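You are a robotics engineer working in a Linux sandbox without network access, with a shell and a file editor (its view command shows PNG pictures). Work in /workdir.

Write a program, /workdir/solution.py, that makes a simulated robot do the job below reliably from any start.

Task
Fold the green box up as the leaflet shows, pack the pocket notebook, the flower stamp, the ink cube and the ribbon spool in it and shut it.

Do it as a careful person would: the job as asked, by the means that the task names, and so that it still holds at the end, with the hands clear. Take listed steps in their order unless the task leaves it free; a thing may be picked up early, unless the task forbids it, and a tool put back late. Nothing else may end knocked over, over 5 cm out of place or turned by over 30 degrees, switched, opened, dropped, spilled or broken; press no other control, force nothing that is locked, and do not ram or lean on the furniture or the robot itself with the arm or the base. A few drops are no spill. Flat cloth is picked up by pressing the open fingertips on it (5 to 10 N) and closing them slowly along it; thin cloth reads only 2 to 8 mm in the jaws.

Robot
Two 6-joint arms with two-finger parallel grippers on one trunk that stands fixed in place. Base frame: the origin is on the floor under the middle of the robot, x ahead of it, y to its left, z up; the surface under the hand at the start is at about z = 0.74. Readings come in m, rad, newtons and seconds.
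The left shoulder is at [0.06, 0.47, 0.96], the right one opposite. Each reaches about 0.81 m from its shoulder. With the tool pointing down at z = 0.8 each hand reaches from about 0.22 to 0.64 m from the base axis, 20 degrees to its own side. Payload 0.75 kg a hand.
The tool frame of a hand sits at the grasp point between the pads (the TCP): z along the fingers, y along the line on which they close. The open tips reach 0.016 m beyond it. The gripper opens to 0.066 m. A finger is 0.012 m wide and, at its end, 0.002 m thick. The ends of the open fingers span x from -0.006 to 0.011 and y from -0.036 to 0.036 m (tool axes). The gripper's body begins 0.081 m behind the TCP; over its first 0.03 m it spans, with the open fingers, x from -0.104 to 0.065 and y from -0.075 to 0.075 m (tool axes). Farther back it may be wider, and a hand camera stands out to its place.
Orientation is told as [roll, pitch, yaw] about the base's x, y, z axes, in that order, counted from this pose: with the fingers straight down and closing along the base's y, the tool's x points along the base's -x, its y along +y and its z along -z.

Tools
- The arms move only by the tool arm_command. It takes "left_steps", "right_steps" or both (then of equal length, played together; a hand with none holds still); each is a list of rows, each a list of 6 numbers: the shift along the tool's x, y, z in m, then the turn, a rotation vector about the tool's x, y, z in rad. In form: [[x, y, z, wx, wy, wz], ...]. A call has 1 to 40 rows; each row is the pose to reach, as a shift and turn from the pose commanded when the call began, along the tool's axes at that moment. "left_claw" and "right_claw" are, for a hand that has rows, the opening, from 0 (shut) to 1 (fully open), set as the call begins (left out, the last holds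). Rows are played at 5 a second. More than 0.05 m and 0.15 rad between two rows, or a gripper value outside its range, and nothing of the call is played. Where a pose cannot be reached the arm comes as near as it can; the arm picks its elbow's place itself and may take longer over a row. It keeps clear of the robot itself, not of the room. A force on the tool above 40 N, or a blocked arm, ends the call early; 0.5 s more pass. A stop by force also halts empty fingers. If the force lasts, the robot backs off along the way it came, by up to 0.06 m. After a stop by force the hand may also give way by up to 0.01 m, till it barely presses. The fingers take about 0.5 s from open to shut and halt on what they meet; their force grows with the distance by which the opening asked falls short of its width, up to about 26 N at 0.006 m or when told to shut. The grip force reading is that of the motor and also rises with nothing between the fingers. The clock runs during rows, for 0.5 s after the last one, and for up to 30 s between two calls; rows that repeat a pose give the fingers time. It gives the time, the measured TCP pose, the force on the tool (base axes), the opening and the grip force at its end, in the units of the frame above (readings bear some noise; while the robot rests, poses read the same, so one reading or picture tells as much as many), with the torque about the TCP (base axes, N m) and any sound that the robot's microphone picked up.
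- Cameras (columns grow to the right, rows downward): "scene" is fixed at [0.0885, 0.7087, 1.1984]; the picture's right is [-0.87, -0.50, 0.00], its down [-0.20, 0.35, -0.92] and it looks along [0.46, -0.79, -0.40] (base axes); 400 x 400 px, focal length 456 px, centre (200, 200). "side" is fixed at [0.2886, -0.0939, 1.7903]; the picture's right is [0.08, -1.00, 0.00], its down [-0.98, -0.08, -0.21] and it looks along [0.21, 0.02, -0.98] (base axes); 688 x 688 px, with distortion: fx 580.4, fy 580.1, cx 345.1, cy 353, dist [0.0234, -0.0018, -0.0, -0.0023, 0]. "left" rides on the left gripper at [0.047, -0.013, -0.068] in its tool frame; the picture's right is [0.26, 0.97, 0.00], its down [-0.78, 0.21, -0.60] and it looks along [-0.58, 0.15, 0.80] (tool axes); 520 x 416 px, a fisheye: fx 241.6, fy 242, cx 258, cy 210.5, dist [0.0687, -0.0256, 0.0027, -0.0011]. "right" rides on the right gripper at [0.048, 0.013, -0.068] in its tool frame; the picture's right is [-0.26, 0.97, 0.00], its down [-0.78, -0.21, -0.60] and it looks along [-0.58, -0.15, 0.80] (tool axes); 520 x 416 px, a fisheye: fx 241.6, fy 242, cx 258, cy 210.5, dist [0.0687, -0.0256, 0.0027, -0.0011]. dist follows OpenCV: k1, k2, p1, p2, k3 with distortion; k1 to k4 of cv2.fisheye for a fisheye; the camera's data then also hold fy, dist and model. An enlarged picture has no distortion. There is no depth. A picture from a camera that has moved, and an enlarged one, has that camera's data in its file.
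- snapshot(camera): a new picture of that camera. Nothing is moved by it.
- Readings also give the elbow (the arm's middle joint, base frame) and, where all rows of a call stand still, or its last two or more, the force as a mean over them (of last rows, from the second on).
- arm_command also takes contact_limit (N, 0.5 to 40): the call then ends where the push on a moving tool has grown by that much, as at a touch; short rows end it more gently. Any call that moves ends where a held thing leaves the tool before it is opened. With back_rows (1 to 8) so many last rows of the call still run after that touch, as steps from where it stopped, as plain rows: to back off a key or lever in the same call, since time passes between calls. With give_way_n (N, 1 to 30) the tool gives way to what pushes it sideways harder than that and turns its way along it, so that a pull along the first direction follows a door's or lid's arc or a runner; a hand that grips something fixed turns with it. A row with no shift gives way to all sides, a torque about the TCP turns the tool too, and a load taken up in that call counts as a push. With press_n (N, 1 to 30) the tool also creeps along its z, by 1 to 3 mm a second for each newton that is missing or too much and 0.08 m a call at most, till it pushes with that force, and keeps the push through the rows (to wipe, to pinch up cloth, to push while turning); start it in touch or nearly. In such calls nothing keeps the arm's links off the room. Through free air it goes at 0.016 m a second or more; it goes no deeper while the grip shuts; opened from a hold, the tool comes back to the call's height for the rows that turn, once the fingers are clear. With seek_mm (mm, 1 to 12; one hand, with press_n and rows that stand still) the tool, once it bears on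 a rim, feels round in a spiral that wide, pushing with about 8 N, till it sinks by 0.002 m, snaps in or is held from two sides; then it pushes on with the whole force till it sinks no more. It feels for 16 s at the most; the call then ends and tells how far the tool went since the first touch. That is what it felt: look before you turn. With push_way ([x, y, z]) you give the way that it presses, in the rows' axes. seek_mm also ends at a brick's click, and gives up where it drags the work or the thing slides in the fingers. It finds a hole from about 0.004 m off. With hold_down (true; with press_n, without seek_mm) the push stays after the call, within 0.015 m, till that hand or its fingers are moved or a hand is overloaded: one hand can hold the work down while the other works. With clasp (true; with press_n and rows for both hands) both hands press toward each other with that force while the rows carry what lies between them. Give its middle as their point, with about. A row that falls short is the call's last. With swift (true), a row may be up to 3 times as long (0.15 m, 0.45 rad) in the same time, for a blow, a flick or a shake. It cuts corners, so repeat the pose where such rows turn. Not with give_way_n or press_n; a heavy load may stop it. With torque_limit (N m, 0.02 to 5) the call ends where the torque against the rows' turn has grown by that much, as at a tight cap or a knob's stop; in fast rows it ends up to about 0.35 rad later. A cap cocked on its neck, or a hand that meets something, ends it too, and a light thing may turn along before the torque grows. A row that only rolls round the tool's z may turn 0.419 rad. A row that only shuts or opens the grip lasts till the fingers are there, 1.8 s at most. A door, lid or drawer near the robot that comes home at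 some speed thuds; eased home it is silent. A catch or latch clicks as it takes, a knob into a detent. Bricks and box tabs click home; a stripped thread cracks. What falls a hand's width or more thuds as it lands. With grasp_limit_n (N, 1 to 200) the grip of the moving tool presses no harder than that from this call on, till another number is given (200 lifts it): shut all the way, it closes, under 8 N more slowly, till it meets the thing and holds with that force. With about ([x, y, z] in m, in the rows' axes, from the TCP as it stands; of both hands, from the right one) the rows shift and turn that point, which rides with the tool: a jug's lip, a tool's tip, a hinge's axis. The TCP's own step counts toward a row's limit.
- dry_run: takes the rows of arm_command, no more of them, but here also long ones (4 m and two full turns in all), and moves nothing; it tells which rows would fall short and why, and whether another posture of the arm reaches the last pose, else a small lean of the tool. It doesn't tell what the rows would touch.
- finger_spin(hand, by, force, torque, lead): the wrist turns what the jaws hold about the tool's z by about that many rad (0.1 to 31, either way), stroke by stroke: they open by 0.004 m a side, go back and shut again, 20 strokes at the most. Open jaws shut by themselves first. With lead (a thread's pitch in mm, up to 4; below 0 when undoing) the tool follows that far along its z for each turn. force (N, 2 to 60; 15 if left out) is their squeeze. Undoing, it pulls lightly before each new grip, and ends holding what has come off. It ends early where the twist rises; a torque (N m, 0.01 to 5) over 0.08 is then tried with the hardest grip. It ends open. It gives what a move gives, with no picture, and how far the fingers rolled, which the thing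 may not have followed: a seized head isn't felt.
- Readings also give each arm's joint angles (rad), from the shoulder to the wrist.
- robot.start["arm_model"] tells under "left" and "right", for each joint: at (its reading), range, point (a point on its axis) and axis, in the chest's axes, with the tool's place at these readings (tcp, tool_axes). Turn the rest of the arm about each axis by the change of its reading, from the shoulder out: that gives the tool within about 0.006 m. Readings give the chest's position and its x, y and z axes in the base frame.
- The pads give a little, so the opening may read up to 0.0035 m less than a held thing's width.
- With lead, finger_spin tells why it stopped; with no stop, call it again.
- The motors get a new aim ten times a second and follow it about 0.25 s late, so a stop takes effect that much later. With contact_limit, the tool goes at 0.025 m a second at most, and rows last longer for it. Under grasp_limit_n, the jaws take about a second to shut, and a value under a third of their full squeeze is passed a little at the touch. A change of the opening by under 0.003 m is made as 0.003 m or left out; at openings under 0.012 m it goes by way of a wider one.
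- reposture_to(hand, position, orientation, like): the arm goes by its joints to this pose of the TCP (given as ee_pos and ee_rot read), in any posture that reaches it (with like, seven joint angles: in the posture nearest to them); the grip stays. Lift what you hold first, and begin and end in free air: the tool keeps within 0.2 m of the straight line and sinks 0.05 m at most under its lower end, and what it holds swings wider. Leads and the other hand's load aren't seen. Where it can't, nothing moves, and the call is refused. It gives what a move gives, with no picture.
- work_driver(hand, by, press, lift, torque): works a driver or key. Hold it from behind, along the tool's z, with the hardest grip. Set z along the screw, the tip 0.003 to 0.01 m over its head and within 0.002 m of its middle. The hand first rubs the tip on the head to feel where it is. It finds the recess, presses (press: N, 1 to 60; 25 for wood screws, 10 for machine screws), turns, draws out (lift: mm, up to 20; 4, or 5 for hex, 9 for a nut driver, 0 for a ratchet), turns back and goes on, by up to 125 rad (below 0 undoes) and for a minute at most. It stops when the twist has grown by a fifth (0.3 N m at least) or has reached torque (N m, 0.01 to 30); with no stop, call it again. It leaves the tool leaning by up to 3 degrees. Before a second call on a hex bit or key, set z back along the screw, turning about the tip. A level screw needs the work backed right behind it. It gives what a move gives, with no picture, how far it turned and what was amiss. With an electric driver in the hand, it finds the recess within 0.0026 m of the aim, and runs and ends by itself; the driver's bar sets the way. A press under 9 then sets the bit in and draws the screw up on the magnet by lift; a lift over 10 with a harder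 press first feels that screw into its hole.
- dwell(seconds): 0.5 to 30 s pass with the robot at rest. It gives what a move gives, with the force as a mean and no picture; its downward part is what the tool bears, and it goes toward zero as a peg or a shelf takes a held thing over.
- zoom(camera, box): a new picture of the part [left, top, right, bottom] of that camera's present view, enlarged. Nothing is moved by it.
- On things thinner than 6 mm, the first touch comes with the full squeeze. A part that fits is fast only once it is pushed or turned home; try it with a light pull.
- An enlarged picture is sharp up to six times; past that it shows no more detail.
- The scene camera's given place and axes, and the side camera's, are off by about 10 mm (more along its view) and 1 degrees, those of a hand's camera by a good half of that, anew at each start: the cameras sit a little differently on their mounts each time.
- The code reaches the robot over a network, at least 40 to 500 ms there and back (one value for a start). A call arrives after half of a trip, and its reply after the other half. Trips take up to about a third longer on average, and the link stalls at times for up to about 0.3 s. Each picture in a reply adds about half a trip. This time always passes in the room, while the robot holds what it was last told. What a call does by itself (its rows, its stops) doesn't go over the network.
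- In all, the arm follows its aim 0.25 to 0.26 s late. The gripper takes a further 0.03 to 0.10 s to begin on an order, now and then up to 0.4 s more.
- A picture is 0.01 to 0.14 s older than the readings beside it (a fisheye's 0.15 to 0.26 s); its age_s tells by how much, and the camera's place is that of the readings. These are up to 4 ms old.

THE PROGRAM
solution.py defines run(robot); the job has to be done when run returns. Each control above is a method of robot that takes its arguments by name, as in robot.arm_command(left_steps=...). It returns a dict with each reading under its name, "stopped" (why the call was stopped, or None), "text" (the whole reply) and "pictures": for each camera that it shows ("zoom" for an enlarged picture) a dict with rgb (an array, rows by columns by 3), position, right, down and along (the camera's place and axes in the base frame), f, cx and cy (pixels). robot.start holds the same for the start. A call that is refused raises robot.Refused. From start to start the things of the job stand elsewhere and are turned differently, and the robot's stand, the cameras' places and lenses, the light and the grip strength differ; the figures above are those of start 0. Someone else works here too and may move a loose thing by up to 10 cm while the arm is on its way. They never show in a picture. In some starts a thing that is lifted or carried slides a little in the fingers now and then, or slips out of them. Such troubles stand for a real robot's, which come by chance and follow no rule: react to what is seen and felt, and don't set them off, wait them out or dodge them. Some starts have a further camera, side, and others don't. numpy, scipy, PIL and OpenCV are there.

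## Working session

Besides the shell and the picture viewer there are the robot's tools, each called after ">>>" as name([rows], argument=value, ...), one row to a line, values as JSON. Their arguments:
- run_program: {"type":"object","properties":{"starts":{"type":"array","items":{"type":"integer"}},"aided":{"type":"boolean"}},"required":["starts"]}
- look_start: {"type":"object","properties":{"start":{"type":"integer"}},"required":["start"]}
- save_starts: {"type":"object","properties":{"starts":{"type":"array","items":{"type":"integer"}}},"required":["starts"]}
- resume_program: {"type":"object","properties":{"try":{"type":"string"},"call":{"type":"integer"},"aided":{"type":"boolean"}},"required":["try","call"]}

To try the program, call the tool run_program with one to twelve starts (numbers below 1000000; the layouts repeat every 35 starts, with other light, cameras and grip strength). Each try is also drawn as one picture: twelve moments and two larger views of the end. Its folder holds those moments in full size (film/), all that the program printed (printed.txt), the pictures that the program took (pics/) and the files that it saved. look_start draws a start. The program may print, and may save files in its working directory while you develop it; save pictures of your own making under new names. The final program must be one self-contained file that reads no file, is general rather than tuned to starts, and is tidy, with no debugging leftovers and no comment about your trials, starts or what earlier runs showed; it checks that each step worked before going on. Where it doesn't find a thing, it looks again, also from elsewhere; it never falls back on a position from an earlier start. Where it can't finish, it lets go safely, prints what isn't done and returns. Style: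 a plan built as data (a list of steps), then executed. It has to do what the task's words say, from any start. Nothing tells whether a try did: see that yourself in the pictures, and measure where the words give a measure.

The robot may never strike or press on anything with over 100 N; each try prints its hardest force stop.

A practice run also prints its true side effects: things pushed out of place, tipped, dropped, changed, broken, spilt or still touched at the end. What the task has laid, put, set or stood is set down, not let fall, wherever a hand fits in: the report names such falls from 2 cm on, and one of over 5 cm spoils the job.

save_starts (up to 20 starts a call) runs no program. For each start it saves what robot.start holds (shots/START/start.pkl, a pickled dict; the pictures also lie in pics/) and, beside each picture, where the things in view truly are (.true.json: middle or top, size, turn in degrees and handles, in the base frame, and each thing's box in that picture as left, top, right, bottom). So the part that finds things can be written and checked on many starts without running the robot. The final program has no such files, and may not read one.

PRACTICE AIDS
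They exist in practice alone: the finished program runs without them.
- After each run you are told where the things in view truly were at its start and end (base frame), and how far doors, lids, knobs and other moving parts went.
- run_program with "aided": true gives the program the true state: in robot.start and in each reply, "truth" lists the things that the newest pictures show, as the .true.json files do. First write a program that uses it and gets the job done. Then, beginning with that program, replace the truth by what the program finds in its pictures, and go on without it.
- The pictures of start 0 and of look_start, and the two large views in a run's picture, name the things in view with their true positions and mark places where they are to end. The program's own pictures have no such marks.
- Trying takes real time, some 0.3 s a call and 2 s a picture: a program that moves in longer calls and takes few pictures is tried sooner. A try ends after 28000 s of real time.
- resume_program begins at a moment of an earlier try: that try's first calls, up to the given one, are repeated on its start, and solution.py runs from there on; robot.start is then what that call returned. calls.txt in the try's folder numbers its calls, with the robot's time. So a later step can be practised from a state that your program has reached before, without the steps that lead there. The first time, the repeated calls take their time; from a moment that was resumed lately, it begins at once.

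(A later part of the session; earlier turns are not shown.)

```bash
cd /workdir; cat src/h_pack.py; ls runs | tail -8; ls runs/102*; tail -40 runs/102*/trace.txt
```

```text
# ---------------------------------------------------------------- moving things and the box

GRIP_HEIGHT = 6.0
CREEP = 0.2  # the share of their way by which fingertips slide on card that they drag
INSIDE = np.array([(-77, -64), (77, -64), (77, 75), (-77, 75)], float)


def between(A, B, share, yaw):
    """Level poses on the straight way from A to B, turning by yaw."""
    share = np.asarray(share, float)
    return pose(A[:3, 3] + share[..., None] * (B - A)[:3, 3], about(2, np.radians(heading(A) + share * yaw)))


def outline(name, place):
    return carry(place, np.c_[footprint(name), np.zeros(len(footprint(name)))])


def hull_balls(name, places):
    """Small spheres on the faces of a thing in each of the places."""
    half = THINGS[name].size / 2 - 4
    points = grid(*[np.linspace(-half[i], half[i], int(half[i] / 8) + 2) for i in (0, 1)], 4).reshape(-1, 3)
    if THINGS[name].corners > 4:
        points[:, :2] *= np.minimum(1, half[0] / (np.hypot(*points[:, :2].T) + 1e-9))[:, None]
    return points @ np.swapaxes(places[..., :3, :3], -1, -2) + places[..., None, :3, 3], np.full(len(points), 4.0)


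class Packer(Closer):
    """Slides the box, and carries the things."""

    def in_box(self, name):
        return name in self.things and inset(INSIDE, outline(name, inverse(self.box.place) @ self.things[name])).min() > 0

    def gap_round(self, name, places, but=()):
        """The free room round a thing in each of the places."""
        balls = hull_balls(name, places)
        return np.min([block_gap(block, *balls) for block in self.obstacles() if block.name not in (name, *but)], 0)

    def grips(self, name, goals, release):
        """The ways to take a thing by its sides and to put it at one of the goals, opening by release there."""
        kind, place = THINGS[name], self.things[name]

        def path(hand, goal, side, lean, flip):
            grip = shift(0, 0, GRIP_HEIGHT) @ turn(2, 90) @ turn(1, lean) @ DOWN @ turn(2, 180 * flip)
            ends = place @ turn(2, side) @ grip, goals[goal] @ grip
            return [ends[0] @ shift(0, 0, -95), ends[0], ends[1], ends[1] @ shift(0, 0, -70)]

        ways = []
        for hand in self.hands:
            mixes = [dict(goal=goal, side=side, lean=lean, flip=flip) for goal in range(len(goals))
                     for side in range(0, 360, kind.period) for lean in LEANS for flip in (0, 1)]
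            q = hand.solve(np.array([path(hand, **mix) for mix in mixes]))
            margin = np.minimum(hand.margin(q[:, :2]), hand.margin(q[:, 2:]))
            for i in np.flatnonzero(margin > 0):
                ways.append(Choice(min(margin[i] / 0.2, 1) - 0.012 * abs(mixes[i]["lean"]) - 0.01 * mixes[i]["goal"]
                                   - 0.04 * np.abs(q[i, 1] - q[i, 2]).max(), hand, mixes[i], q[i]))
        found = []
        for way in sorted(ways, key=lambda way: -way.score)[:300]:
            rooms = [self.clearance(way.hand, q, min(kind.size[0] + more, OPEN), [name, "base"], None, False).min()
                     for q, more in ((way.postures[:2], 22), (way.postures[2:], release))]
            if min(rooms) > 0:
                found.append(way._replace(score=way.score + min(min(rooms) / 8 - 1, 0)))
            if found and max(other.score for other in found) >= way.score:
                break
        if not found:
            raise Trouble(f"no grip takes the {name} where it belongs")
        return sorted(found, key=lambda way: -way.score)

    def see_thing(self, hand, name):
        """Looks at a thing from the hand; returns how far it lies from where it was expected."""
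        known = self.things[name]
        area = [(known[i, 3] - 170, known[i, 3] + 170) for i in (0, 1)]
        if self.note_things([self.view(hand.name)], [name], area, 1.0):
            self.seek([name])
            return np.inf
        yaw = wrap(heading(self.things[name]) - heading(known), THINGS[name].period) * (THINGS[name].corners <= 4)
        self.things[name] = pose(self.things[name][:3, 3], known[:3, :3]) @ turn(2, yaw)
        return np.linalg.norm((self.things[name] - known)[:2, 3]) + abs(yaw)

    def carry_way(self, hand, name, grip, start, goal):
        """Level poses for a held thing from start to goal, as low over the table as they can be."""
        heights, found = np.array([14, 36, 62, 90, 125, 160, 195, 230]), []
        corners = [[carry(self.box.place, [side * x, y, 0]) for y in ys]
                   for side in (-1, 1) for x in (120, 165) for ys in ((0,), (120,), (300, 60))]
        for vias, extra in itertools.product([[]] + corners, (0, 360, -360)):
            stops = np.array([start[:3, 3], *vias, goal[:3, 3]])
            gone = np.r_[0, np.linalg.norm(np.diff(stops, axis=0), axis=1).cumsum()]
            yaw = wrap(heading(goal) - heading(start)) + extra
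            share = np.linspace(0, 1, int(max(gone[-1] / 20, abs(yaw) / 8)) + 3)
            level = between(start, goal, np.clip(share / 0.8, 0, 1), yaw)
            level[:, :2, 3] = np.stack([np.interp(share * gone[-1], gone, stops[:, i]) for i in (0, 1)], 1)
            if hand.margin(np.r_[[hand.goal], hand.solve(level @ grip)]) <= 0:
                continue
            poses = pose(heights[:, None] * Z)[:, None] @ level
            q = hand.solve(poses @ grip)
            free = ((self.gap_round(name, poses) > 8) & (hand.margin(q[..., None, :]) > 0)
                    & (self.clearance(hand, q, hand.width, []) > 6))
            free[:2, [0, -1]] |= free[2, [0, -1]]
            lifts = np.pad(free.argmax(0), 2, mode="edge")
            lifts = sliding_window_view(lifts, 5).max(1)
            if free[lifts, np.arange(len(level))].all():
                falls = heights[lifts] + 400 * (inset(self.table, level[:, :3, 3]) < 15)
                found.append((np.maximum(falls, 25).sum(), list(poses[lifts, np.arange(len(level))])))
        if not found:
            raise Trouble(f"no free way for the {name}")
        return min(found, key=lambda way: way[0])[1]

    def set_down(self, hand, T, release):
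        """Lowers the load till it rests, lets it go and draws the fingers back."""
        self.move(hand, T, step=3, push=-2 * Z, hold=2)
        hand.load = None
        self.ease(hand, T, width=min(hand.width + release + 1.5, OPEN), hold=3, grasp_limit_n=200)
        self.move(hand, T @ shift(0, 0, -70), step=8)

    def put(self, name, goals, release):
        """Takes a thing to one of the goals."""
        size = THINGS[name].size
        for _ in range(4):
            way = self.choose(self.grips(name, goals, release))
            hand, known = way.hand, self.things[name]
            self.park(self.other(hand))
            self.approach(hand, way.postures[0], OPEN)
            if self.see_thing(hand, name) < 12:
                break
        else:
            raise Trouble(f"the {name} keeps moving")
        start, goal = self.things[name] @ turn(2, way.options["side"]), goals[way.options["goal"]]
        grip = inverse(known @ turn(2, way.options["side"])) @ hand.at(way.postures[1])
        self.move(hand, start @ grip @ shift(0, 0, -size[2] - 4), width=min(size[0] + 22, OPEN), step=15)
        self.settle(hand)
        self.move(hand, start @ grip, step=4, hold=1)
        if hand.at()[2, 3] - (start @ grip)[2, 3] > size[2] - GRIP_HEIGHT - 5:
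            raise Trouble(f"a finger came down on the {name}")
        self.settle(hand, 2, 2)
        self.stay(hand, 6, width=0, grasp_limit_n=22)
        if not self.gripping(hand, size[0] - 6, size[0] + 4):
            raise Trouble(f"the jaws missed the {name}")
        hand.load = name
        del self.things[name]
        poses = self.carry_way(hand, name, grip, start, goal)
        self.move(hand, *[T @ grip for T in poses], step=20, swing=8)
        if not self.gripping(hand, size[0] - 6, size[0] + 6):
            raise Trouble(f"the {name} slipped out")
        self.settle(hand)
        self.move(hand, raised(goal @ grip, 8), step=8)
        self.settle(hand, 2)
        self.set_down(hand, goal @ grip, release)
        self.things[name] = goal
        self.see_thing(hand, name)

    def pack(self, name):
        slot = THINGS[name].slot
        goals = [self.box.place @ shift(-2 * slot[0, 3] * mirrored, 0, 0) @ slot for mirrored in range(1 + (slot[0, 3] != 0))]
        goals = [goal for goal in goals if self.gap_round(name, goal, ["base"]) > 0]
        if not goals:
            raise Trouble(f"the {name}'s place in the box is taken")
        self.put(name, goals, 7)

    def put_aside(self, name):
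        """Takes a thing out of the way, to a free place far out at its side of the table."""
        side, radius = np.sign(self.things[name][1, 3]), np.linalg.norm(footprint(name), axis=1).max()
        spots = grid(np.arange(240, 600, 20), side * np.arange(320, 600, 20), TABLE).reshape(-1, 3)
        gaps = np.minimum(*[self.gap_round(name, pose(spots) @ turn(2, yaw)) for yaw in (0, 90)])
        costs = np.linalg.norm((spots[:, :2] - (390, 500 * side)) * (0.5, 1), axis=1) - 2 * np.minimum(gaps, 50)
        free = np.flatnonzero((inset(self.table, spots) > radius + 15) & (gaps > 25))
        if not len(free):
            raise Trouble(f"there is no room to put the {name} aside")
        self.put(name, [pose(spots[i]) @ turn(2, yaw) for i in sorted(free, key=costs.item)[:3] for yaw in (0, 90)], 16)

    def drag(self, boxes):
        """Presses a hand on each end of the lying box and takes it through the places of the boxes."""
        first, last = boxes[0].place, boxes[-1].place
        boxes = [*boxes, self.box.moved(between(first, last, 1 + CREEP, wrap(heading(last) - heading(first))))]

        def path(hand, spot, lean, spin):
            poses = [resting(leaning(hand, carry(box.place, [0, spot, CARD / 2]), lean, spin)) for box in boxes]
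            return [raised(poses[0], 75), *poses, raised(poses[-1], 75)]

        def on_table(spots):
            return [y for y in spots if inset(self.table, np.array([carry(box.place, [0, y, 0]) for box in boxes])).min() > 30]

        creep = 1.5 * CREEP * (inverse(first) @ last)[1, 3]
        front = (-160 - min(creep, 0), -100, -50, 0) if self.box.angle["inner wall"] < 3 else (0, 50)
        back = (305 - 45 * (self.box.angle["lid flap"] > 3) - max(creep, 0), 205, 160)
        ways = [self.choices([hand], path, 0, [*FRONT, "lid", "lid flap"],
                             lambda spot, lean, spin: 0.006 * lean + 0.002 * abs(spot - spots[0]),
                             stages=[boxes[0], *boxes, boxes[-1]], other=False,
                             spot=on_table(spots), lean=(10, 20, 30, 40), spin=range(0, 360, 45))[:12]
                for hand, spots in zip(self.lid_hands(), (back, front))]
        pair = max(itertools.product(*ways), key=lambda pair: sum(way.score for way in pair) + min(
            ball_gap(*[way.hand.balls(way.postures, 0) for way in pair]).min() / 15, 3))
        paths = {way.hand: path(self.choose([way]).hand, **way.options) for way in pair}
        self.park()
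        for hand, poses in paths.items():
            self.approach(hand, poses[0], 0)
        self.check_box(hand)
        for hand, poses in paths.items():
            self.move(hand, raised(poses[1], 5), step=20)
            self.press(hand, poses[1], 9)
        self.move_both({hand: poses[2:-1] for hand, poses in paths.items()},
                       {hand: 8 * unit((poses[-2] - poses[1])[:3, 3]) - 9 * Z for hand, poses in paths.items()}, hold=2)
        self.box.place = last
        for hand in paths:
            self.let_up(hand)

    def tow_ways(self, boxes):
        """The ways to clamp a standing wall and to take the box through the places of the boxes."""
        def path(hand, wall, along, lean, flip):
            poses = [jaws(box.crease(wall), along, lean, flip)(-3 * (wall in FRONT), 30) for box in boxes]
            return [poses[0] @ shift(0, 0, -55), *poses, poses[-1] @ shift(0, 0, -55)]

        with suppress(Trouble):
            return self.choices(self.hands, path, 18, FRONT + WALLS,
                                lambda wall, along, lean, flip: 0.008 * abs(lean) + 0.001 * abs(along) + 0.2 * (wall in FRONT),
                                stages=[boxes[0], *boxes, boxes[-1]], other=False, room=12,
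                                wall=[name for name in WALLS if 84 < self.box.angle[name] < 102],
                                along=(-30, 0, 30), lean=(-30, -15, 0, 15, 30), flip=(0, 1))

    def tow(self, way, goal):
        above, down, *along, away = way.hand.at(way.postures)
        self.take_hold(Hold(way.hand, way.options["wall"], above, down))
        self.move(way.hand, *[raised(T, 1.5) for T in along], step=8, swing=2, hold=2)
        self.settle(way.hand, 1, 3)
        self.box.place = goal
        self.drop_hold(Hold(way.hand, way.options["wall"], away, along[-1]))

    def slide(self, goal):
        """Moves the box, with what is in it, along the table."""
        start, packed = self.box.place, list(filter(self.in_box, self.things))
        boxes = [self.box.moved(place) for place in between(start, goal, np.linspace(0, 1, 7), wrap(heading(goal) - heading(start)))]
        gaps = [self.leaflet_gap(box) for box in boxes]
        if min(gaps) < min(gaps[0] - 2, 12):
            raise Trouble("the box would touch the leaflet")
        self.brush_past(boxes, set(self.things) - set(packed))
        inside = {name: self.things.pop(name) for name in packed}
        try:
            ways, lying = self.tow_ways(boxes), self.box.angle["back wall"] < 12
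            if ways and (ways[0].score > 0.3 or not lying):
                self.tow(self.choose(ways), goal)
            elif lying:
                self.drag(boxes)
            else:
                raise Trouble("no hand can tow the box")
        finally:
            self.things.update({name: self.box.place @ inverse(start) @ place for name, place in inside.items()})

    def leaflet_gap(self, box):
        return block_gap(self.leaflet, np.concatenate([carry(box.panel(name), OUTLINE[name]) for name in PANELS]), 0)

    def brush_past(self, boxes, names):
        for name in names:
            balls = hull_balls(name, self.things[name])
            if min(block_gap(block, *balls) for box in boxes for block in box.blocks()) < 14:
                self.in_the_way(name)

    def in_the_way(self, name):
        raise Trouble(f"the {name} is in the way")
098_start2
098_start23
098_start28
098_start32
099_start0
100_start0
101_start0
102_start0
calls.txt
cams.pkl
film
film.png
log.txt
look_1011.pkl
look_1029.pkl
look_921.pkl
look_943.pkl
look_957.pkl
look_975.pkl
look_993.pkl
pics
printed.txt
solution.py
state_1029.pkl
state_900.pkl
trace.txt
978 1653s anchor:262<let_go:166 | r [100 174 179] m[-1 -1 -3] F[0 0 2] w66 g0
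979 1654s let_go:163<perform:175 | r* [100 174 179] m[0 0 0] F[0 -1 -1] w66 g0
980 1656s let_go:163<perform:175
981 1656s anchor:262<let_go:166
982 1661s travel:144<park:154
983 1662s anchor:262<park:155
984 1666s travel:144<park:154
985 1667s anchor:262<park:155
986 1672s travel:144<visit:67 | l* [58 298 184] m[-1 1 0] F[0 -1 4] w66 g0
987 1674s visit:68<lookout:80 | l [58 298 184] m[-1 1 0] F[0 -1 4] w66 g0
988 1678s travel:144<visit:67 | l [58 298 182] m[-1 2 -2] F[0 0 4] w66 g0 | r* [7 126 185] m[1 0 4] F[1 1 4] w66 g0
989 1680s visit:68<lookout:80 | l [58 298 182] m[-1 2 -2] F[0 0 3] w66 g0 | r [7 127 185] m[0 0 4] F[2 1 4] w66 g0
994 1693s let_go:163<perform:175 | l* [-44 242 181] m[0 0 -1] F[1 -2 -2] w66 g0 | r [-27 62 183] m[0 -1 2] F[1 -1 0] w66 g0
995 1695s let_go:163<perform:175 | r [-27 62 183] m[-1 -1 2] F[0 0 1] w66 g0
996 1695s anchor:262<let_go:166 | r [-27 62 183] m[-1 -1 2] F[0 0 1] w66 g0
997 1697s let_go:163<perform:175 | r* [-27 61 182] m[0 -1 -1] F[-2 -2 -2] w66 g0
998 1698s let_go:163<perform:175
999 1699s anchor:262<let_go:166
1000 1704s travel:144<park:154
1001 1705s anchor:262<park:155
1002 1710s travel:144<park:154
1003 1711s anchor:262<park:155
1004 1716s travel:144<visit:67 | l* [11 289 189] m[0 0 0] F[0 -2 5] w66 g0
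1005 1717s visit:68<lookout:80 | l [11 289 188] m[0 1 -1] F[1 -1 2] w66 g0
1006 1721s travel:144<visit:67 | l [11 289 187] m[0 1 -2] F[0 0 2] w66 g0 | r* [30 116 186] m[-1 -1 -1] F[0 2 3] w66 g0
1007 1722s visit:68<lookout:80 | l [10 289 187] m[-1 1 -2] F[1 0 2] w66 g0 | r [30 116 185] m[-1 -1 -1] F[0 2 4] w66 g0
1012 1736s let_go:163<perform:175 | l* [50 248 185] m[0 1 -2] F[0 -3 -1] w66 g0 | r [18 75 183] m[-2 -2 -4] F[0 -1 1] w66 g0
1013 1738s let_go:163<perform:175 | r [18 75 183] m[-2 -2 -4] F[0 -1 1] w66 g0
1014 1738s anchor:262<let_go:166 | r [18 75 183] m[-2 -2 -4] F[1 0 1] w66 g0
1015 1740s let_go:163<perform:175 | r* [18 75 183] m[0 0 0] F[2 3 2] w66 g0
1016 1742s let_go:163<perform:175
1017 1742s anchor:262<let_go:166
1018 1747s travel:144<park:154
1019 1748s anchor:262<park:155
1020 1753s travel:144<park:154
1021 1753s anchor:262<park:155
1022 1758s travel:144<visit:67 | l* [36 297 182] m[-1 1 0] F[0 -1 4] w66 g0
1023 1759s visit:68<lookout:80 | l [36 297 182] m[-1 1 0] F[0 -1 4] w66 g0
1024 1764s travel:144<visit:67 | l [36 298 181] m[-1 1 -1] F[-1 0 2] w66 g0 | r* [11 122 178] m[-2 -1 -1] F[0 -1 3] w66 g0
1025 1765s visit:68<lookout:80 | l [36 298 181] m[-1 2 -2] F[-1 1 2] w66 g0 | r [11 122 178] m[-2 -1 -2] F[-1 -1 2] w66 g0
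```

```bash
cd /workdir; cat runs/102*/log.txt | head -40; head -45 runs/102*/trace.txt; cat runs/102*/printed.txt | tail -30
```

```text
#17 lift the right lid wing [900 p189 1500s real 0 cpu 1]
  slide (410,-80,0.0)
  way 900 r 1.00 wa=left side,al=0,le=0,fl=0
  look 921 (410,-83,0.0) err(-0.8,-0.3,0.1) wt=83/77 iw=98/102
  way 921 l 0.85 al=-15,le=0,fl=1
  look 943 (391,-82,1.2) err(-58.1,3.3,-2.3) rs=38/90 rfe=78/90 rbe=46/86 lbe=1/88 iw=98/102 bw=-8/7 lid=9/2 rlw=0/15 lf=86/1
While trying to lift the right lid wing: the box does not look as it should.
  look 957 (340,-212,24.6) err(-256.4,-73.4,-22.7) rs=6/90 rfe=78/90 rbe=-50/86 lbe=1/88 bw=-2/9 lid=9/3 rlw=-2/15 lf=92/1
While trying to lift the right lid wing: the box does not look as it should.
  look 975 (223,-287,16.1) err(-130.2,-235.0,-16.0) rs=3/90 rfe=104/90 rbe=-64/96 lbe=1/88 fw=100/90 wt=-2/77 iw=-2/102 bw=-2/31 lid=8/3 rlw=-1/15
While trying to lift the right lid wing: the box does not look as it should.
  look 993 (214,-229,-6.1) err(-110.9,-191.5,-26.9) rbe=-56/86 lbe=1/87 fw=100/90 wt=-2/77 iw=-2/102 bw=1/15 lid=9/-0 rlw=57 llw=48/96
While trying to lift the right lid wing: the box does not look as it should.
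  look 1011 (251,-195,10.6) err(-63.0,-173.1,-9.9) rs=115/90 rbe=-50/86 lbe=1/87 fw=100/90 wt=62/77 iw=124/102 bw=-3/15 lid=8/-0 rlw=36
While trying to lift the right lid wing: the box does not look as it should.
  look 1029 (224,-18,17.4) err(-26.9,1.2,-2.4) rs=61/90 rfe=75/90 lbe=0/87 fw=80/90 wt=17/77 iw=-1/102 bw=2/15 lid=9/-0 rlw=-1
While trying to lift the right lid wing: the box does not look as it should.
end [1029 p222 1765s real 249 cpu 79]
901 1506s travel:144<park:154 | r [-93 86 159] m[-1 -1 -4] F[0 -1 2] w66 g0
902 1507s anchor:262<park:155 | r [-93 86 159] m[-1 -1 -4] F[0 -1 1] w66 g0
903 1512s travel:144<approach:26 | r* [-87 -1 84] m[-1 -1 -1] F[-7 -9 0] w24 g0
904 1513s anchor:262<approach:27 | r [-87 -1 84] m[-1 -1 -1] F[2 3 0] w24 g0
908 1516s take_hold:54<tow:222 | r* [-87 -1 30] m[-1 -1 0] F[1 2 3] w24 g0
909 1517s settle:355<take_hold:55 | r* [-86 1 29] m[0 1 -1] F[-4 -5 2] w24 g0
910 1519s take_hold:56<tow:222 | r* [-86 1 29] m[0 1 -1] F[-5 -7 1] w2 g26
911 1521s tow:223<slide:240 | r* [-114 -5 30] m[0 -2 -2] F[7 10 -5] w2 g26
912 1522s drop_hold:61<tow:226 | r* [-87 -1 30] m[0 -1 0] F[1 1 0] w24 g0
913 1524s drop_hold:62<tow:226 | r* [-88 -2 84] m[-1 -2 -1] F[2 1 -4] w24 g0
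914 1529s travel:144<visit:67 | r* [-49 -74 177] m[-1 1 -1] F[7 7 0] w66 g0
915 1530s visit:68<lookout:80 | r [-50 -74 177] m[-1 1 -1] F[7 7 0] w66 g0
916 1534s travel:144<visit:67 | l* [-6 92 179] m[-3 0 -1] F[-8 9 0] w66 g0 | r [-50 -75 177] m[-1 0 -1] F[6 5 -1] w66 g0
917 1535s visit:68<lookout:80 | l [-5 92 180] m[-2 0 -1] F[-9 8 0] w66 g0 | r [-50 -75 177] m[-1 0 -1] F[5 5 0] w66 g0
922 1543s travel:144<park:154 | l [-3 94 180] m[-1 -1 0] F[-6 6 0] w66 g0
923 1544s anchor:262<park:155 | l [-3 94 180] m[-1 -1 0] F[-6 6 0] w66 g0
924 1545s travel:144<approach:26 | l* [101 221 78] m[-1 1 -2] F[-14 10 0] w66 g0
925 1546s anchor:262<approach:27 | l [102 221 81] m[-1 1 1] F[-11 8 -1] w66 g0
929 1549s pinch:80<start_fold:116 | l* [99 219 6] m[-2 -1 0] F[-11 8 3] w51 g0
930 1550s settle:355<pinch:81 | l* [99 219 5] m[-1 -1 -1] F[-12 8 1] w51 g0
931 1551s settle:355<pinch:81 | l* [100 221 5] m[0 1 -1] F[-8 5 2] w51 g0
932 1552s press:30<pinch:82 | l* [103 219 1] m[2 -1 1] F[0 0 3] w51 g0
933 1553s press:31<pinch:82 | l* [103 220 0] m[2 0 -1] F[11 -9 11] w51 g0
934 1555s press:32<pinch:82 | l* [103 220 -1] m[2 0 -1] F[1 -2 19] w51 g0
935 1556s pinch:84<start_fold:116 | l* [100 220 -1] m[0 0 -2] F[-6 6 23] w46 g10
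936 1562s pinch:86<start_fold:116 | l* [90 223 9] m[-4 3 -6] F[7 -5 15] w27 g0
937 1566s pinch:88<start_fold:116 | l* [87 222 11] m[-3 2 -7] F[4 -4 12] w27 g0
938 1567s pinch:89<start_fold:116 | l* [86 224 14] m[-4 4 -6] F[2 -3 -7] w30 g0
939 1568s pinch:90<start_fold:116 | l* [91 221 42] m[-2 1 -3] F[0 1 -7] w55 g0
940 1570s start_fold:118<stand_up:123 | l* [101 221 67] m[-1 1 -3] F[-13 10 0] w66 g0
944 1584s let_go:163<perform:175 | l* [124 219 65] m[-1 1 -2] F[8 -6 -1] w66 g0
945 1585s let_go:163<perform:175 | l* [123 220 109] m[-2 1 -3] F[1 0 -5] w66 g0
946 1586s anchor:262<let_go:166 | l [123 219 111] m[-1 0 -1] F[-4 3 -2] w66 g0
947 1587s anchor:262<let_go:166 | l [123 219 111] m[-1 0 -1] F[5 -4 -1] w66 g0
948 1591s travel:144<park:154
949 1592s anchor:262<park:155
950 1596s travel:144<visit:67 | l* [-12 275 177] m[-1 0 0] F[1 -1 4] w66 g0
951 1597s visit:68<lookout:80 | l [-12 275 176] m[-2 0 -1] F[0 0 4] w66 g0
952 1601s travel:144<visit:67 | l [-13 276 176] m[-2 1 -2] F[0 0 3] w66 g0 | r* [-12 93 149] m[-4 -1 -2] F[-2 -2 4] w66 g0
953 1602s visit:68<lookout:80 | l [-13 276 175] m[-2 1 -2] F[-1 1 3] w66 g0 | r [-12 93 149] m[-4 -1 -2] F[-2 -2 2] w66 g0
958 1613s let_go:163<perform:175 | l* [198 356 174] m[0 1 -2] F[0 1 -2] w66 g0 | r [126 186 147] m[-4 0 -4] F[-2 -1 2] w66 g0
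959 1615s let_go:163<perform:175 | r [126 186 147] m[-4 0 -4] F[-2 0 2] w66 g0
960 1616s anchor:262<let_go:166 | r [126 186 147] m[-4 0 -4] F[-3 0 2] w66 g0
961 1617s let_go:163<perform:175 | r* [126 186 147] m[0 -1 0] F[5 3 -1] w66 g0
962 1619s let_go:163<perform:175 | r* [102 171 181] m[-1 0 -2] F[9 5 -3] w66 g0
```

```bash
cd /workdir; sed -n 1,451p src/c_see.py
```

```text
# ---------------------------------------------------------------- pictures

TABLE = 740.0
Edges = namedtuple("Edges", "owner points normals targets sigmas")


def blurred(image, sigma):
    return cv2.GaussianBlur(image.astype(np.float32), (0, 0), sigma)


def disc(radius):
    return cv2.getStructuringElement(cv2.MORPH_ELLIPSE, (2 * radius + 1, 2 * radius + 1))


def table_colour(picture):
    """The colour of the table round the largest green patch, as gains that average 1."""
    rgb = blurred(picture["rgb"], 1) + 6
    green = (rgb[..., 1] > 1.2 * rgb[..., 0]) & (rgb[..., 1] > 1.08 * rgb[..., 2])
    count, labels, stats, _ = cv2.connectedComponentsWithStats(green.astype(np.uint8))
    if count < 2 or stats[1:, 4].max() < 300:
        return None
    patch = (labels == 1 + stats[1:, 4].argmax()).astype(np.uint8)
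    ring = rgb[cv2.dilate(patch, disc(14)) > cv2.dilate(patch, disc(4))]
    ring = ring[ring[:, 1] > 1.25 * np.median(rgb[patch > 0, 1])]
    return np.median(ring / ring.mean(1, keepdims=True), 0) if len(ring) > 50 else None


class View:
    """A picture, balanced so that the table is grey, and the place of its camera."""

    def __init__(self, picture, place, white):
        self.place, self.model, self.dist = place, picture.get("model"), picture.get("dist")
        self.focal = np.array([picture["f"], picture.get("fy", picture["f"])])
        self.centre = np.array([picture["cx"], picture["cy"]]) - 0.5
        self.rgb = picture["rgb"] / np.float32(white)
        red, green, blue = np.moveaxis(self.rgb, -1, 0)
        self.green = green - red - 3 * np.maximum(blue - 1.1 * green, 0)
        light = blurred(green, 0.8)
        share = blurred(self.green, 0.8) / (light + 8)
        card = share > 0.17
        dark = ~card & (light < (0.95 * np.percentile(light[card], 70) if card.sum() > 200 else 0))
        dark &= blurred(red - green, 0.8) < 0.08 * light + 4
        robot = cv2.morphologyEx(dark.astype(np.uint8), cv2.MORPH_OPEN, disc(3))
        self.known = 1 - cv2.dilate(robot, disc(2)).astype(np.float32)
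        self.card = np.clip((share - 0.16) / 0.1, -1, 1) * self.known

    def coloured(self, hue, saturation):
        hues, saturations, values = np.moveaxis(cv2.cvtColor(blurred(self.rgb, 0.6), cv2.COLOR_RGB2HSV), -1, 0)
        return ((np.abs(wrap(hues - hue)) < 13) & (saturations > saturation) & (values > 25)).astype(np.float32)

    def grey(self):
        """1 where the picture has the table's colour, -1 where it shows something else, 0 on the robot."""
        saturations = cv2.cvtColor(blurred(self.rgb, 1.5) + 4, cv2.COLOR_RGB2HSV)[..., 1]
        return np.where(saturations < 0.075, 1, -1) * self.known

    def project(self, points):
        x, y, z = np.moveaxis(carry(inverse(self.place), points), -1, 0)
        if self.model == "fisheye":
            off = np.hypot(x, y) + 1e-9
            angle = np.minimum(np.arctan2(off, z), 1.5)
            scale = angle * np.polyval([*self.dist[::-1], 1], angle ** 2) / off
            x, y = x * scale, y * scale
        else:
            x, y = x / np.maximum(z, 1e-3), y / np.maximum(z, 1e-3)
            if self.dist is not None:
                k1, k2, p1, p2, k3 = self.dist
                r2 = np.minimum(x * x + y * y, 2)
                scale = np.polyval([k3, k2, k1, 1], r2)
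                x, y = (x * scale + 2 * p1 * x * y + p2 * (r2 + 2 * x * x),
                        y * scale + 2 * p2 * x * y + p1 * (r2 + 2 * y * y))
        return np.stack([x, y], -1) * self.focal + self.centre

    def sample(self, image, points):
        """The image's values where the points show; 0 for those out of the picture."""
        u, v = np.moveaxis(self.project(points), -1, 0)
        return map_coordinates(image, [v, u], order=1)

    def pixel(self, points):
        """The size of a pixel at the points."""
        return np.linalg.norm(points - self.place[:3, 3], axis=-1) / self.focal[0]


def grid(xs, ys, z):
    return np.stack(np.broadcast_arrays(xs[:, None], ys, z), -1).astype(float)


def search(views, points, weights, around, reach, swing, step=5.0, swing_step=3.0):
    """The pose on the table, near around, at which the weighted points show greenest, and its score."""
    cells = np.ceil(np.array(reach) / step).astype(int)
    rim = int(np.linalg.norm(points[:, :2], axis=1).max() / step) + 2
    xs, ys = (around[i, 3] + step * np.arange(-cells[i] - rim, cells[i] + rim + 1) for i in (0, 1))
    heights, layer = np.unique(np.round(points[:, 2] / step), return_inverse=True)
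    maps = [sum(view.sample(view.card, grid(xs, ys, around[2, 3] + step * height)) for view in views)
            for height in heights]
    best = -np.inf, None
    for yaw in heading(around) + np.arange(-swing, swing + 0.01, swing_step):
        corners = np.round(carry(turn(2, yaw), points)[:, :2] / step).astype(int) + rim
        scores = sum(weight * maps[k][i:i + 2 * cells[0] + 1, j:j + 2 * cells[1] + 1]
                     for (i, j), k, weight in zip(corners, layer, weights))
        i, j = np.unravel_index(scores.argmax(), scores.shape)
        if scores[i, j] > best[0]:
            best = scores[i, j], shift(xs[rim + i], ys[rim + j], around[2, 3]) @ turn(2, yaw)
    return best[1], best[0] / np.abs(weights).sum()


# ---------------------------------------------------------------- seeing the box

def sides(outline):
    return list(zip(outline, np.roll(outline, -1, 0)))


def bounding_planes(name):
    """Normals, offsets and whether it is green, for each face of a panel. The cut edges are brown."""
    hull = cv2.convexHull(OUTLINE[name][:, :2].astype(np.float32))[:, 0]
    faces = [(0, 0, side, CARD / 2, 1) for side in (-1, 1)]
    for a, b in sides(hull):
        normal = unit(np.array([b[1] - a[1], a[0] - b[0]]))
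        middle = carry(CREASE[name], [*(a + b) / 2, 0])
        joined = [n for n in CREASED if name in (n, PANELS[n].parent) and abs(carry(inverse(CREASE[n]), middle)[1]) < 0.1
                  and np.hypot(*(b - a)) < 1.4 * BREADTH[n] + 12]
        faces.append((*normal, 0, normal @ a, bool(joined)))
    return np.array(faces, np.float32)


def rim_points(name, gap=5):
    """Points along the outline of both faces of a panel, and the outline's direction there."""
    found = [(a + unit(b - a) * along + side * Z * CARD / 2, unit(b - a))
             for a, b in sides(OUTLINE[name]) for side in (-1, 1)
             for along in np.arange(3, np.linalg.norm(b - a) - 2.5, gap)]
    return np.moveaxis(np.array(found), 1, 0)


def face_points(name, gap=13):
    low, high = OUTLINE[name].min(0), OUTLINE[name].max(0)
    points = grid(*[np.linspace(low[i] + 2, high[i] - 2, int((high[i] - low[i]) / gap) + 2) for i in (0, 1)], 0)
    points = points.reshape(-1, 3)
    return points[(points @ FACES[name][:, :3].T < FACES[name][:, 3]).all(1)]


FACES = {name: bounding_planes(name) for name in PANELS}
RIMS = {name: rim_points(name) for name in PANELS}
SPOTS = {name: face_points(name) for name in PANELS}
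CARRIED = {name: [name] for name in PANELS}
for _name in reversed(CREASED):
    CARRIED[PANELS[_name].parent] += CARRIED[_name]


def cast(box, eye, points, names=PANELS):
    """For the rays from eye through the points: how far on each meets the box (1 at its point), and if on green."""
    rays = (points - eye).reshape(-1, 3).astype(np.float32)
    depth, green = np.full(len(rays), np.inf, np.float32), np.zeros(len(rays), np.float32)
    for name in names:
        T, faces = box.panel(name), FACES[name]
        normals = (faces[:, :3] @ T[:3, :3].T).astype(np.float32)
        slope = normals @ rays.T + np.float32(1e-9)
        reach = (faces[:, 3] - normals @ (eye - T[:3, 3])).astype(np.float32)[:, None] / slope
        entries = np.where(slope < 0, reach, 0)
        entry = entries.max(0)
        hit = np.flatnonzero((entry > 0) & (entry < np.minimum(depth, np.where(slope > 0, reach, np.inf).min(0))))
        depth[hit], green[hit] = entry[hit], faces[entries[:, hit].argmax(0), 4]
    return depth.reshape(points.shape[:-1]), green.reshape(points.shape[:-1])


def match(view, image, known, points, normals, expected, step, least):
    """Finds where, along its normal, the image runs like expected(spots) near each point."""
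    stride = step * view.pixel(points)
    spots = points[:, None] + np.arange(-14, 15)[:, None] * (stride[:, None] * normals)[:, None]
    pattern = gaussian_filter1d(expected(spots[:, 5:-5]), 1.6, axis=1, mode="nearest")[:, 3:-3]
    pattern = pattern - pattern.mean(1, keepdims=True)
    seen = sliding_window_view(view.sample(blurred(image, max(1.5 * step - 0.5, 0.3)), spots), 13, 1)
    clear = sliding_window_view(view.sample(known, spots), 13, 1).min(-1) > 0.5
    seen = seen - seen.mean(-1, keepdims=True)
    power, overlap = (pattern ** 2).sum(1)[:, None] + 1e-3, (seen * pattern[:, None]).sum(-1)
    likeness = overlap / np.sqrt(power * ((seen ** 2).sum(-1) + 1e-3))
    peaks = ((overlap >= np.maximum(np.roll(overlap, 1, 1), np.roll(overlap, -1, 1))) & clear & (likeness > 0.75)
             & (overlap > least * power))[:, 1:-1]
    best = 1 + (peaks * (overlap * likeness ** 2)[:, 1:-1] / (1 + (np.arange(-7, 8) / 7) ** 2)).argmax(1)
    before, at, after = (likeness[np.arange(len(points)), best + k] for k in (-1, 0, 1))
    offset = best - 8 + np.clip((after - before) / np.maximum(4 * at - 2 * before - 2 * after, 1e-4), -1, 1)
    good = peaks.any(1) & (power[:, 0] > 0.25)
    return good, points + (offset * stride)[:, None] * normals, stride


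def box_edges(view, box, step):
    """Measures in a view those edges of the box at which green should end; also names the panels of all it tried."""
    eye = view.place[:3, 3]
    owner = np.concatenate([[name] * RIMS[name].shape[1] for name in PANELS])
    points = np.concatenate([carry(box.panel(name), RIMS[name][0]) for name in PANELS])
    along = np.concatenate([RIMS[name][1] @ box.panel(name)[:3, :3].T for name in PANELS])
    normals = np.cross(unit(points - eye), along)
    keep = (np.linalg.norm(normals, axis=1) > 0.35) & (view.sample(view.known, points) > 0)
    owner, points, normals = owner[keep], points[keep], unit(normals[keep])
    depth, green = cast(box, eye, points[:, None] + np.array([-0.05, 0.05])[:, None] * normals[:, None])
    keep = (green[:, 0] != green[:, 1]) & (np.abs(depth.min(1) - 1) * np.linalg.norm(points - eye, axis=1) < 1.5)
    owner, points, normals = owner[keep], points[keep], normals[keep]
    if not len(points):
        return Edges(owner, points, normals, points, np.zeros(0)), owner
    good, targets, stride = match(view, view.green, view.known, points, normals,
                                  lambda spots: cast(box, eye, spots)[1], step, 6)
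    return Edges(owner[good], points[good], normals[good], targets[good], stride[good] + 0.15), owner


def camera_slopes(view, edges):
    """How each edge's miss grows with a nudge of the camera."""
    R = view.place[:3, :3]
    return -np.c_[edges.normals @ R, np.cross(edges.points - view.place[:3, 3], edges.normals) @ R]


def misses(edges):
    return ((edges.points - edges.targets) * edges.normals).sum(1)


def robust_step(slopes, miss, sigmas, moved, spreads):
    """The change that best removes the misses, held back by the spreads; also its information and the weights."""
    slopes, miss, change = slopes / sigmas[:, None], miss / sigmas, np.zeros(len(spreads))
    for tolerance in (8, 5, 3, 2, 1.4, 1, 1):
        weights = 1 / (1 + ((miss + slopes @ change) / tolerance) ** 2) ** 2
        information = slopes.T @ (slopes * weights[:, None]) / 3
        change = -np.linalg.solve(information + np.diag(spreads ** -2.0),
                                  slopes.T @ (weights * miss) / 3 + moved / spreads ** 2)
    return change, information, weights


def place_camera(view, given, measure, steps, spreads):
    """Moves a view's camera till the edges that measure(step) finds fit; returns their information and number."""
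    for step in steps:
        edges = measure(step)
        change, information, weights = robust_step(camera_slopes(view, edges), misses(edges), edges.sigmas,
                                                   apart(given, view.place), np.repeat(spreads, 3))
        view.place = view.place @ nudge(change)
    return information, weights.sum()


def place_on_blank(view, blank, reach, swing):
    """Corrects a view's camera by the flat blank."""
    seen, _ = search([view], *blank_pattern(), blank.place, (reach, reach), swing)
    given, view.place = view.place, blank.place @ inverse(seen) @ view.place
    return place_camera(view, given, lambda step: box_edges(view, blank, step)[0], (4, 3, 2, 1.2, 0.7, 0.7), (15, 0.05))


def blank_pattern(gap=14):
    """Points on and round the flat blank: 1 for green, -1 for not."""
    points = grid(np.arange(-161, 162, gap), np.arange(-210, 350, gap), CARD / 2).reshape(-1, 3)
    return points, 2 * cast(Box(np.eye(4)), 1e5 * Z, points)[1] - 1


def find_place(views, box, reach, swing):
    points = np.concatenate([carry(inverse(box.place) @ box.panel(name), SPOTS[name]) for name in PANELS])
    box.place, _ = search(views, points, np.ones(len(points)), box.place, (reach, reach), swing, 4.0, 2.0)


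def find_angle(views, box, name, angles, prior=0.0):
    """Sets a crease to the one of the angles that explains the green in the views best."""
    boxes = [box.folded({name: angle}) for angle in angles]
    corners = np.concatenate([carry(other.panel(n), OUTLINE[n]) for other in boxes for n in CARRIED[name]])
    middle, scores = corners.mean(0), -prior * (np.asarray(angles) - box.angle[name]) ** 2
    for view in views:
        eye = view.place[:3, 3]
        if (middle - eye) @ view.place[:3, 2] < 40:
            continue
        flat = (corners - eye) * (np.linalg.norm(middle - eye) / ((corners - eye) @ unit(middle - eye)))[:, None]
        axes = np.linalg.svd(flat - flat.mean(0), full_matrices=False)[2]
        local = flat @ axes.T
        gap = max(1.3, np.sqrt(np.ptp(local[:, 0]) * np.ptp(local[:, 1]) / 9000))
        points = grid(*[np.arange(local[:, i].min() - 3, local[:, i].max() + 3, gap) for i in (0, 1)], local[0, 2])
        points = points.reshape(-1, 3)
        points = (points + gap * np.random.default_rng(0).uniform(-0.5, 0.5, points.shape) * [1, 1, 0]) @ axes + eye
        card = view.sample(view.card, points)
        points, card = points[card != 0], card[card != 0]
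        behind, green = cast(box, eye, points, [n for n in PANELS if n not in CARRIED[name]])
        for i, other in enumerate(boxes):
            depth, own = cast(other, eye, points, CARRIED[name])
            scores[i] += gap ** 2 * (np.where(depth < behind, own, green) @ card)
    box.angle[name] = float(angles[scores.argmax()])


def fit_box(views, box, spreads, steps=(2, 1.2, 0.7, 0.7)):
    """Fits place and angles to the edges; returns for each panel how many edge points fit and how many should."""
    prior = np.r_[15, 15, 5, [spreads.get(name, 1.5) for name in CREASED],
                  np.repeat([(0.4, 7e-4 + 2e-6 * np.linalg.norm((view.place - box.place)[:3, 3])) for view in views], 3)]
    moved, own, views = np.zeros(len(prior)), 3 + len(CREASED), [copy.copy(view) for view in views]
    for step in steps:
        found, tried = zip(*[box_edges(view, box, step) for view in views])
        edges = Edges(*map(np.concatenate, zip(*found)))
        turning = [np.cross(T[:3, axis], edges.points - T[:3, 3]) * np.isin(edges.owner, CARRIED[name])[:, None]
                   for T, axis, name in [(box.place, 2, "base")] + [(box.crease(n), 0, n) for n in CREASED]]
        slopes = np.c_[edges.normals[:, :2], np.radians((np.array(turning) * edges.normals).sum(-1)).T,
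                       block_diag(*[camera_slopes(view, part) for view, part in zip(views, found)])]
        change, _, weights = robust_step(slopes, misses(edges), edges.sigmas, moved, prior)
        moved += change
        box.place = shift(*change[:2], 0) @ box.place @ turn(2, change[2])
        box.angle.update({name: box.angle[name] + d for name, d in zip(CREASED, change[3:own])})
        for view, d in zip(views, change[own:].reshape(-1, 6)):
            view.place = view.place @ nudge(d)
    tried = np.concatenate(tried)
    return {name: np.array([(weights[edges.owner == name] > 0.25).sum(), (tried == name).sum()]) for name in PANELS}


# ---------------------------------------------------------------- seeing the rest

# A thing looks alike when turned by its period; so many corners of its foot have its colour.
# Its slot is its place in the box, where the jaws hold it along the slot's x.
Kind = namedtuple("Kind", "size period corners hue saturation slot")
THINGS = {"pocket notebook": Kind(np.array([55, 85, 16]), 180, 2, 223, 0.36, shift(0, 37, CARD / 2) @ turn(2, 90)),
          "ribbon spool": Kind(np.array([46, 46, 18]), 15, 24, 256, 0.22, shift(0, -26, CARD / 2)),
          "flower stamp": Kind(np.array([38, 38, 20]), 90, 4, 25, 0.17, shift(50, -24, CARD / 2) @ turn(2, 90)),
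          "ink cube": Kind(np.array([34, 34, 20]), 90, 4, -4, 0.28, shift(-51, -24, CARD / 2) @ turn(2, 90))}
AREA = (130, 860), (-760, 760)
LEAFLET_LEAN = turn(1, 30)
# The leaflet's figures: to the left of its middle, up from its foot, half width and half height.
FIGURES = [(149, 51, 44, 30), (23, 52, 52, 35), (-128, 48, 35, 35),
           *[(y, up, 46, 22) for y in (149, 50, -50, -152) for up in (137, 223)]]


def ring(count):
    angles = np.arange(count) * 360 / count
    return np.c_[cos(angles), sin(angles)]


def find_leaflet(views):
    """The leaning leaflet as a block, found by its green figures; None if no view shows it."""
    spots = [((0, y + size * wide * a, up + size * high * b), weight * high / 35)
             for y, up, wide, high in FIGURES for size, weight in ((0.55, 1), (1.35, -1)) for a, b in ring(8)]
    points, weights = map(np.array, zip(*spots))
    foot, score = search(views, carry(LEAFLET_LEAN, points), weights, shift(620, 0, TABLE), (220, 520), 36, 6.0)
    if score > 0.35:
        return Block("leaflet", foot @ LEAFLET_LEAN, np.array([-4, -216, 0]), np.array([150, 216, 315]))


def find_table(views, gap=5):
    """The corners of the part of the table's top that the views show."""
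    points = grid(*[np.arange(*span, gap) for span in AREA], TABLE)
    votes = sum(view.sample(view.grey(), points) for view in views)
    top = cv2.morphologyEx((votes > 0.5).astype(np.uint8), cv2.MORPH_OPEN, disc(2))
    _, labels, stats, _ = cv2.connectedComponentsWithStats(top)
    top = (top > 0) & (stats[labels, 4] * gap ** 2 > 15000)
    if not top.any():
        raise Trouble("the table is not in view")
    return cv2.convexHull(points[top][:, :2].astype(np.float32))[:, 0].astype(float)


def inset(corners, points):
    """How far the points lie inside a convex outline whose corners run anticlockwise."""
    along = unit(np.roll(corners, -1, 0) - corners)
    inward = np.c_[-along[:, 1], along[:, 0]]
    return (points[..., :2] @ inward.T - (corners * inward).sum(1)).min(-1)


def footprint(name):
    kind = THINGS[name]
    return (ring(24) if kind.corners > 4 else np.array([(1, -1), (1, 1), (-1, 1), (-1, -1)])) * kind.size[:2] / 2


def thing_block(name, place):
    size = THINGS[name].size
    return Block(name, place, size * [-0.5, -0.5, 0], size * [0.5, 0.5, 1])


def find_thing(view, name, table, area=AREA, gap=2.0):
    """The patch of a thing's colour that best has its shape: the doubt in mm, and its place."""
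    kind, eye, ways = THINGS[name], view.place[:3, 3], ring(36)
    points = grid(*[np.arange(*span, gap) for span in area], TABLE + kind.size[2])
    mask = view.sample(view.coloured(kind.hue, kind.saturation), points) > 0.5
    mask[mask] = inset(table, points[mask]) > 3
    yaws = np.radians(np.arange(0, 360, 1.5))
    top = footprint(name) @ np.swapaxes(about(2, yaws)[:, :2, :2], 1, 2)
    best = np.inf, None
    for outline in cv2.findContours(mask.astype(np.uint8), cv2.RETR_EXTERNAL, cv2.CHAIN_APPROX_SIMPLE)[0]:
        rim = points[outline[:, 0, 1], outline[:, 0, 0]]
        if cv2.contourArea(cv2.convexHull(outline)) * gap ** 2 < 0.5 * kind.size[0] * kind.size[1]:
            continue
        foot = (top + (eye[:2] - rim[:, :2].mean(0) - top) * kind.size[2] / (eye[2] - TABLE))[:, :kind.corners]
        beyond = (rim[:, :2] @ ways.T).max(0) - (np.concatenate([top, foot], 1) @ ways.T).max(1)
        centres = 2 * beyond @ ways / len(ways)
        rest = beyond - centres @ ways.T - np.clip(beyond.mean(1, keepdims=True), -2.5, 1)
        doubts = np.sqrt((rest ** 2).mean(1)) + view.pixel(rim[0]) / 2
        i = doubts.argmin()
        if doubts[i] < best[0]:
            best = doubts[i], pose(np.r_[centres[i], TABLE], about(2, yaws[i]))
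    return best


# ---------------------------------------------------------------- calibrating

def finger_edges(view, image, width, step):
    """Measures the outline of the dark fingers in a view whose place is given in the tool's frame."""
    points, along, inside = [], [], []
    for side in (-1, 1):
        inner, outer = np.array([-1.25, width / 2, 16]), np.array([8.3, width / 2 + 2.7, 16])
        for start, way, lengths in ((inner, X, np.linspace(2.4, 7.2, 5)),
                                    (inner, np.array([-0.35, 0.095, -1]), np.linspace(2, 50, 16)),
                                    (outer, np.array([0.215, 0.398, -1]), np.linspace(2, 30, 12))):
            points += [(start + length * way) * [1, side, 1] for length in lengths]
            along += [way * [1, side, 1]] * len(lengths)
            inside += [np.array([2, side * (width / 2 + 4), 0])] * len(lengths)
    points = np.array(points)
    normals = unit(np.cross(points - view.place[:3, 3], along))
    normals *= np.sign(((points - inside) * normals).sum(1))[:, None]
    bright = np.tile(np.clip(np.arange(-9, 10) + 0.5, 0, 1), (len(points), 1))
    good, targets, stride = match(view, image, np.ones_like(image), points, normals, lambda spots: bright, step, 25)
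    return Edges(None, points[good], normals[good], targets[good], stride[good] + 0.1)


def whitening(information, floor):
    """The matrix that turns a miss of a measured pose into standard deviations."""
    doubt = np.linalg.inv(information + np.diag(np.repeat([100, 0.3], 3) ** -2.0)) + np.diag(np.repeat(floor, 3) ** 2)
    return np.linalg.cholesky(np.linalg.inv(doubt)).T


def see_fingers(hand, views):
    """The place of a hand's camera by its fingers, and the whitening of that."""
    view = copy.copy(views[0])
    view.place, image = hand.given_mount, np.percentile([v.rgb[..., 1] for v in views], 75, axis=0)
    information, count = place_camera(view, view.place, lambda step: finger_edges(view, image, hand.width, step),
                                      (4, 4, 3, 2, 1.2, 0.7, 0.7), (4, 0.01))
    if count < 25:
        raise Trouble(f"the {hand.name} camera does not show its fingers")
    return view.place, whitening(information, (0.15, 0.001))


def fit_arms(hands, blank, sightings, fingers):
    """Fits the joints' offsets, the shoulders, the cameras' mounts and the blank's place to where the cameras were.

    A sighting is a hand, its posture, its camera's pose in the blank's frame and the whitening of that.
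    Returns each sighting's miss in standard deviations.
    """
    first = blank.place
    spreads = np.r_[40, 40, 6, np.tile([0.04] * 6 + [6] * 3 + [0.01, 0.01, 1e-4] + [4] * 3 + [0.01] * 3, 2)]

    def errors(scaled):
        x = scaled * spreads
        blank.place = shift(*x[:2], 0) @ first @ turn(2, x[2])
        for hand, own in zip(hands, x[3:].reshape(2, 18)):
            hand.offsets, hand.mount = own[:6], hand.given_mount @ nudge(own[12:])
            hand.base = pose(hand.shoulder) @ nudge(own[6:12]) @ pose(-hand.shoulder)
        return np.array([white @ apart(blank.place @ seen, hand.camera(q)) for hand, q, seen, white in sightings]
                        + [white @ apart(seen, hand.mount) for hand, (seen, white) in zip(hands, fingers)])

    scaled, weights = np.zeros(len(spreads)), np.ones(len(sightings) + 2)
    for tolerance in (30, 10, 5, 3, 3):
        miss = errors(scaled)
        slopes = np.stack([(errors(scaled + 1e-3 * e) - miss) / 1e-3 for e in np.eye(len(scaled))], -1)
        for _ in range(4):
            weighted = (slopes * weights[:, None, None]).reshape(-1, len(scaled))
            change = -np.linalg.solve(weighted.T @ slopes.reshape(-1, len(scaled)) + np.eye(len(scaled)),
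                                      weighted.T @ miss.ravel() + scaled)
            weights = 1 / (1 + ((miss + slopes @ change) ** 2).mean(1) / tolerance ** 2) ** 2
        scaled += change
    return np.sqrt((errors(scaled) ** 2).mean(1))[:-2]
```

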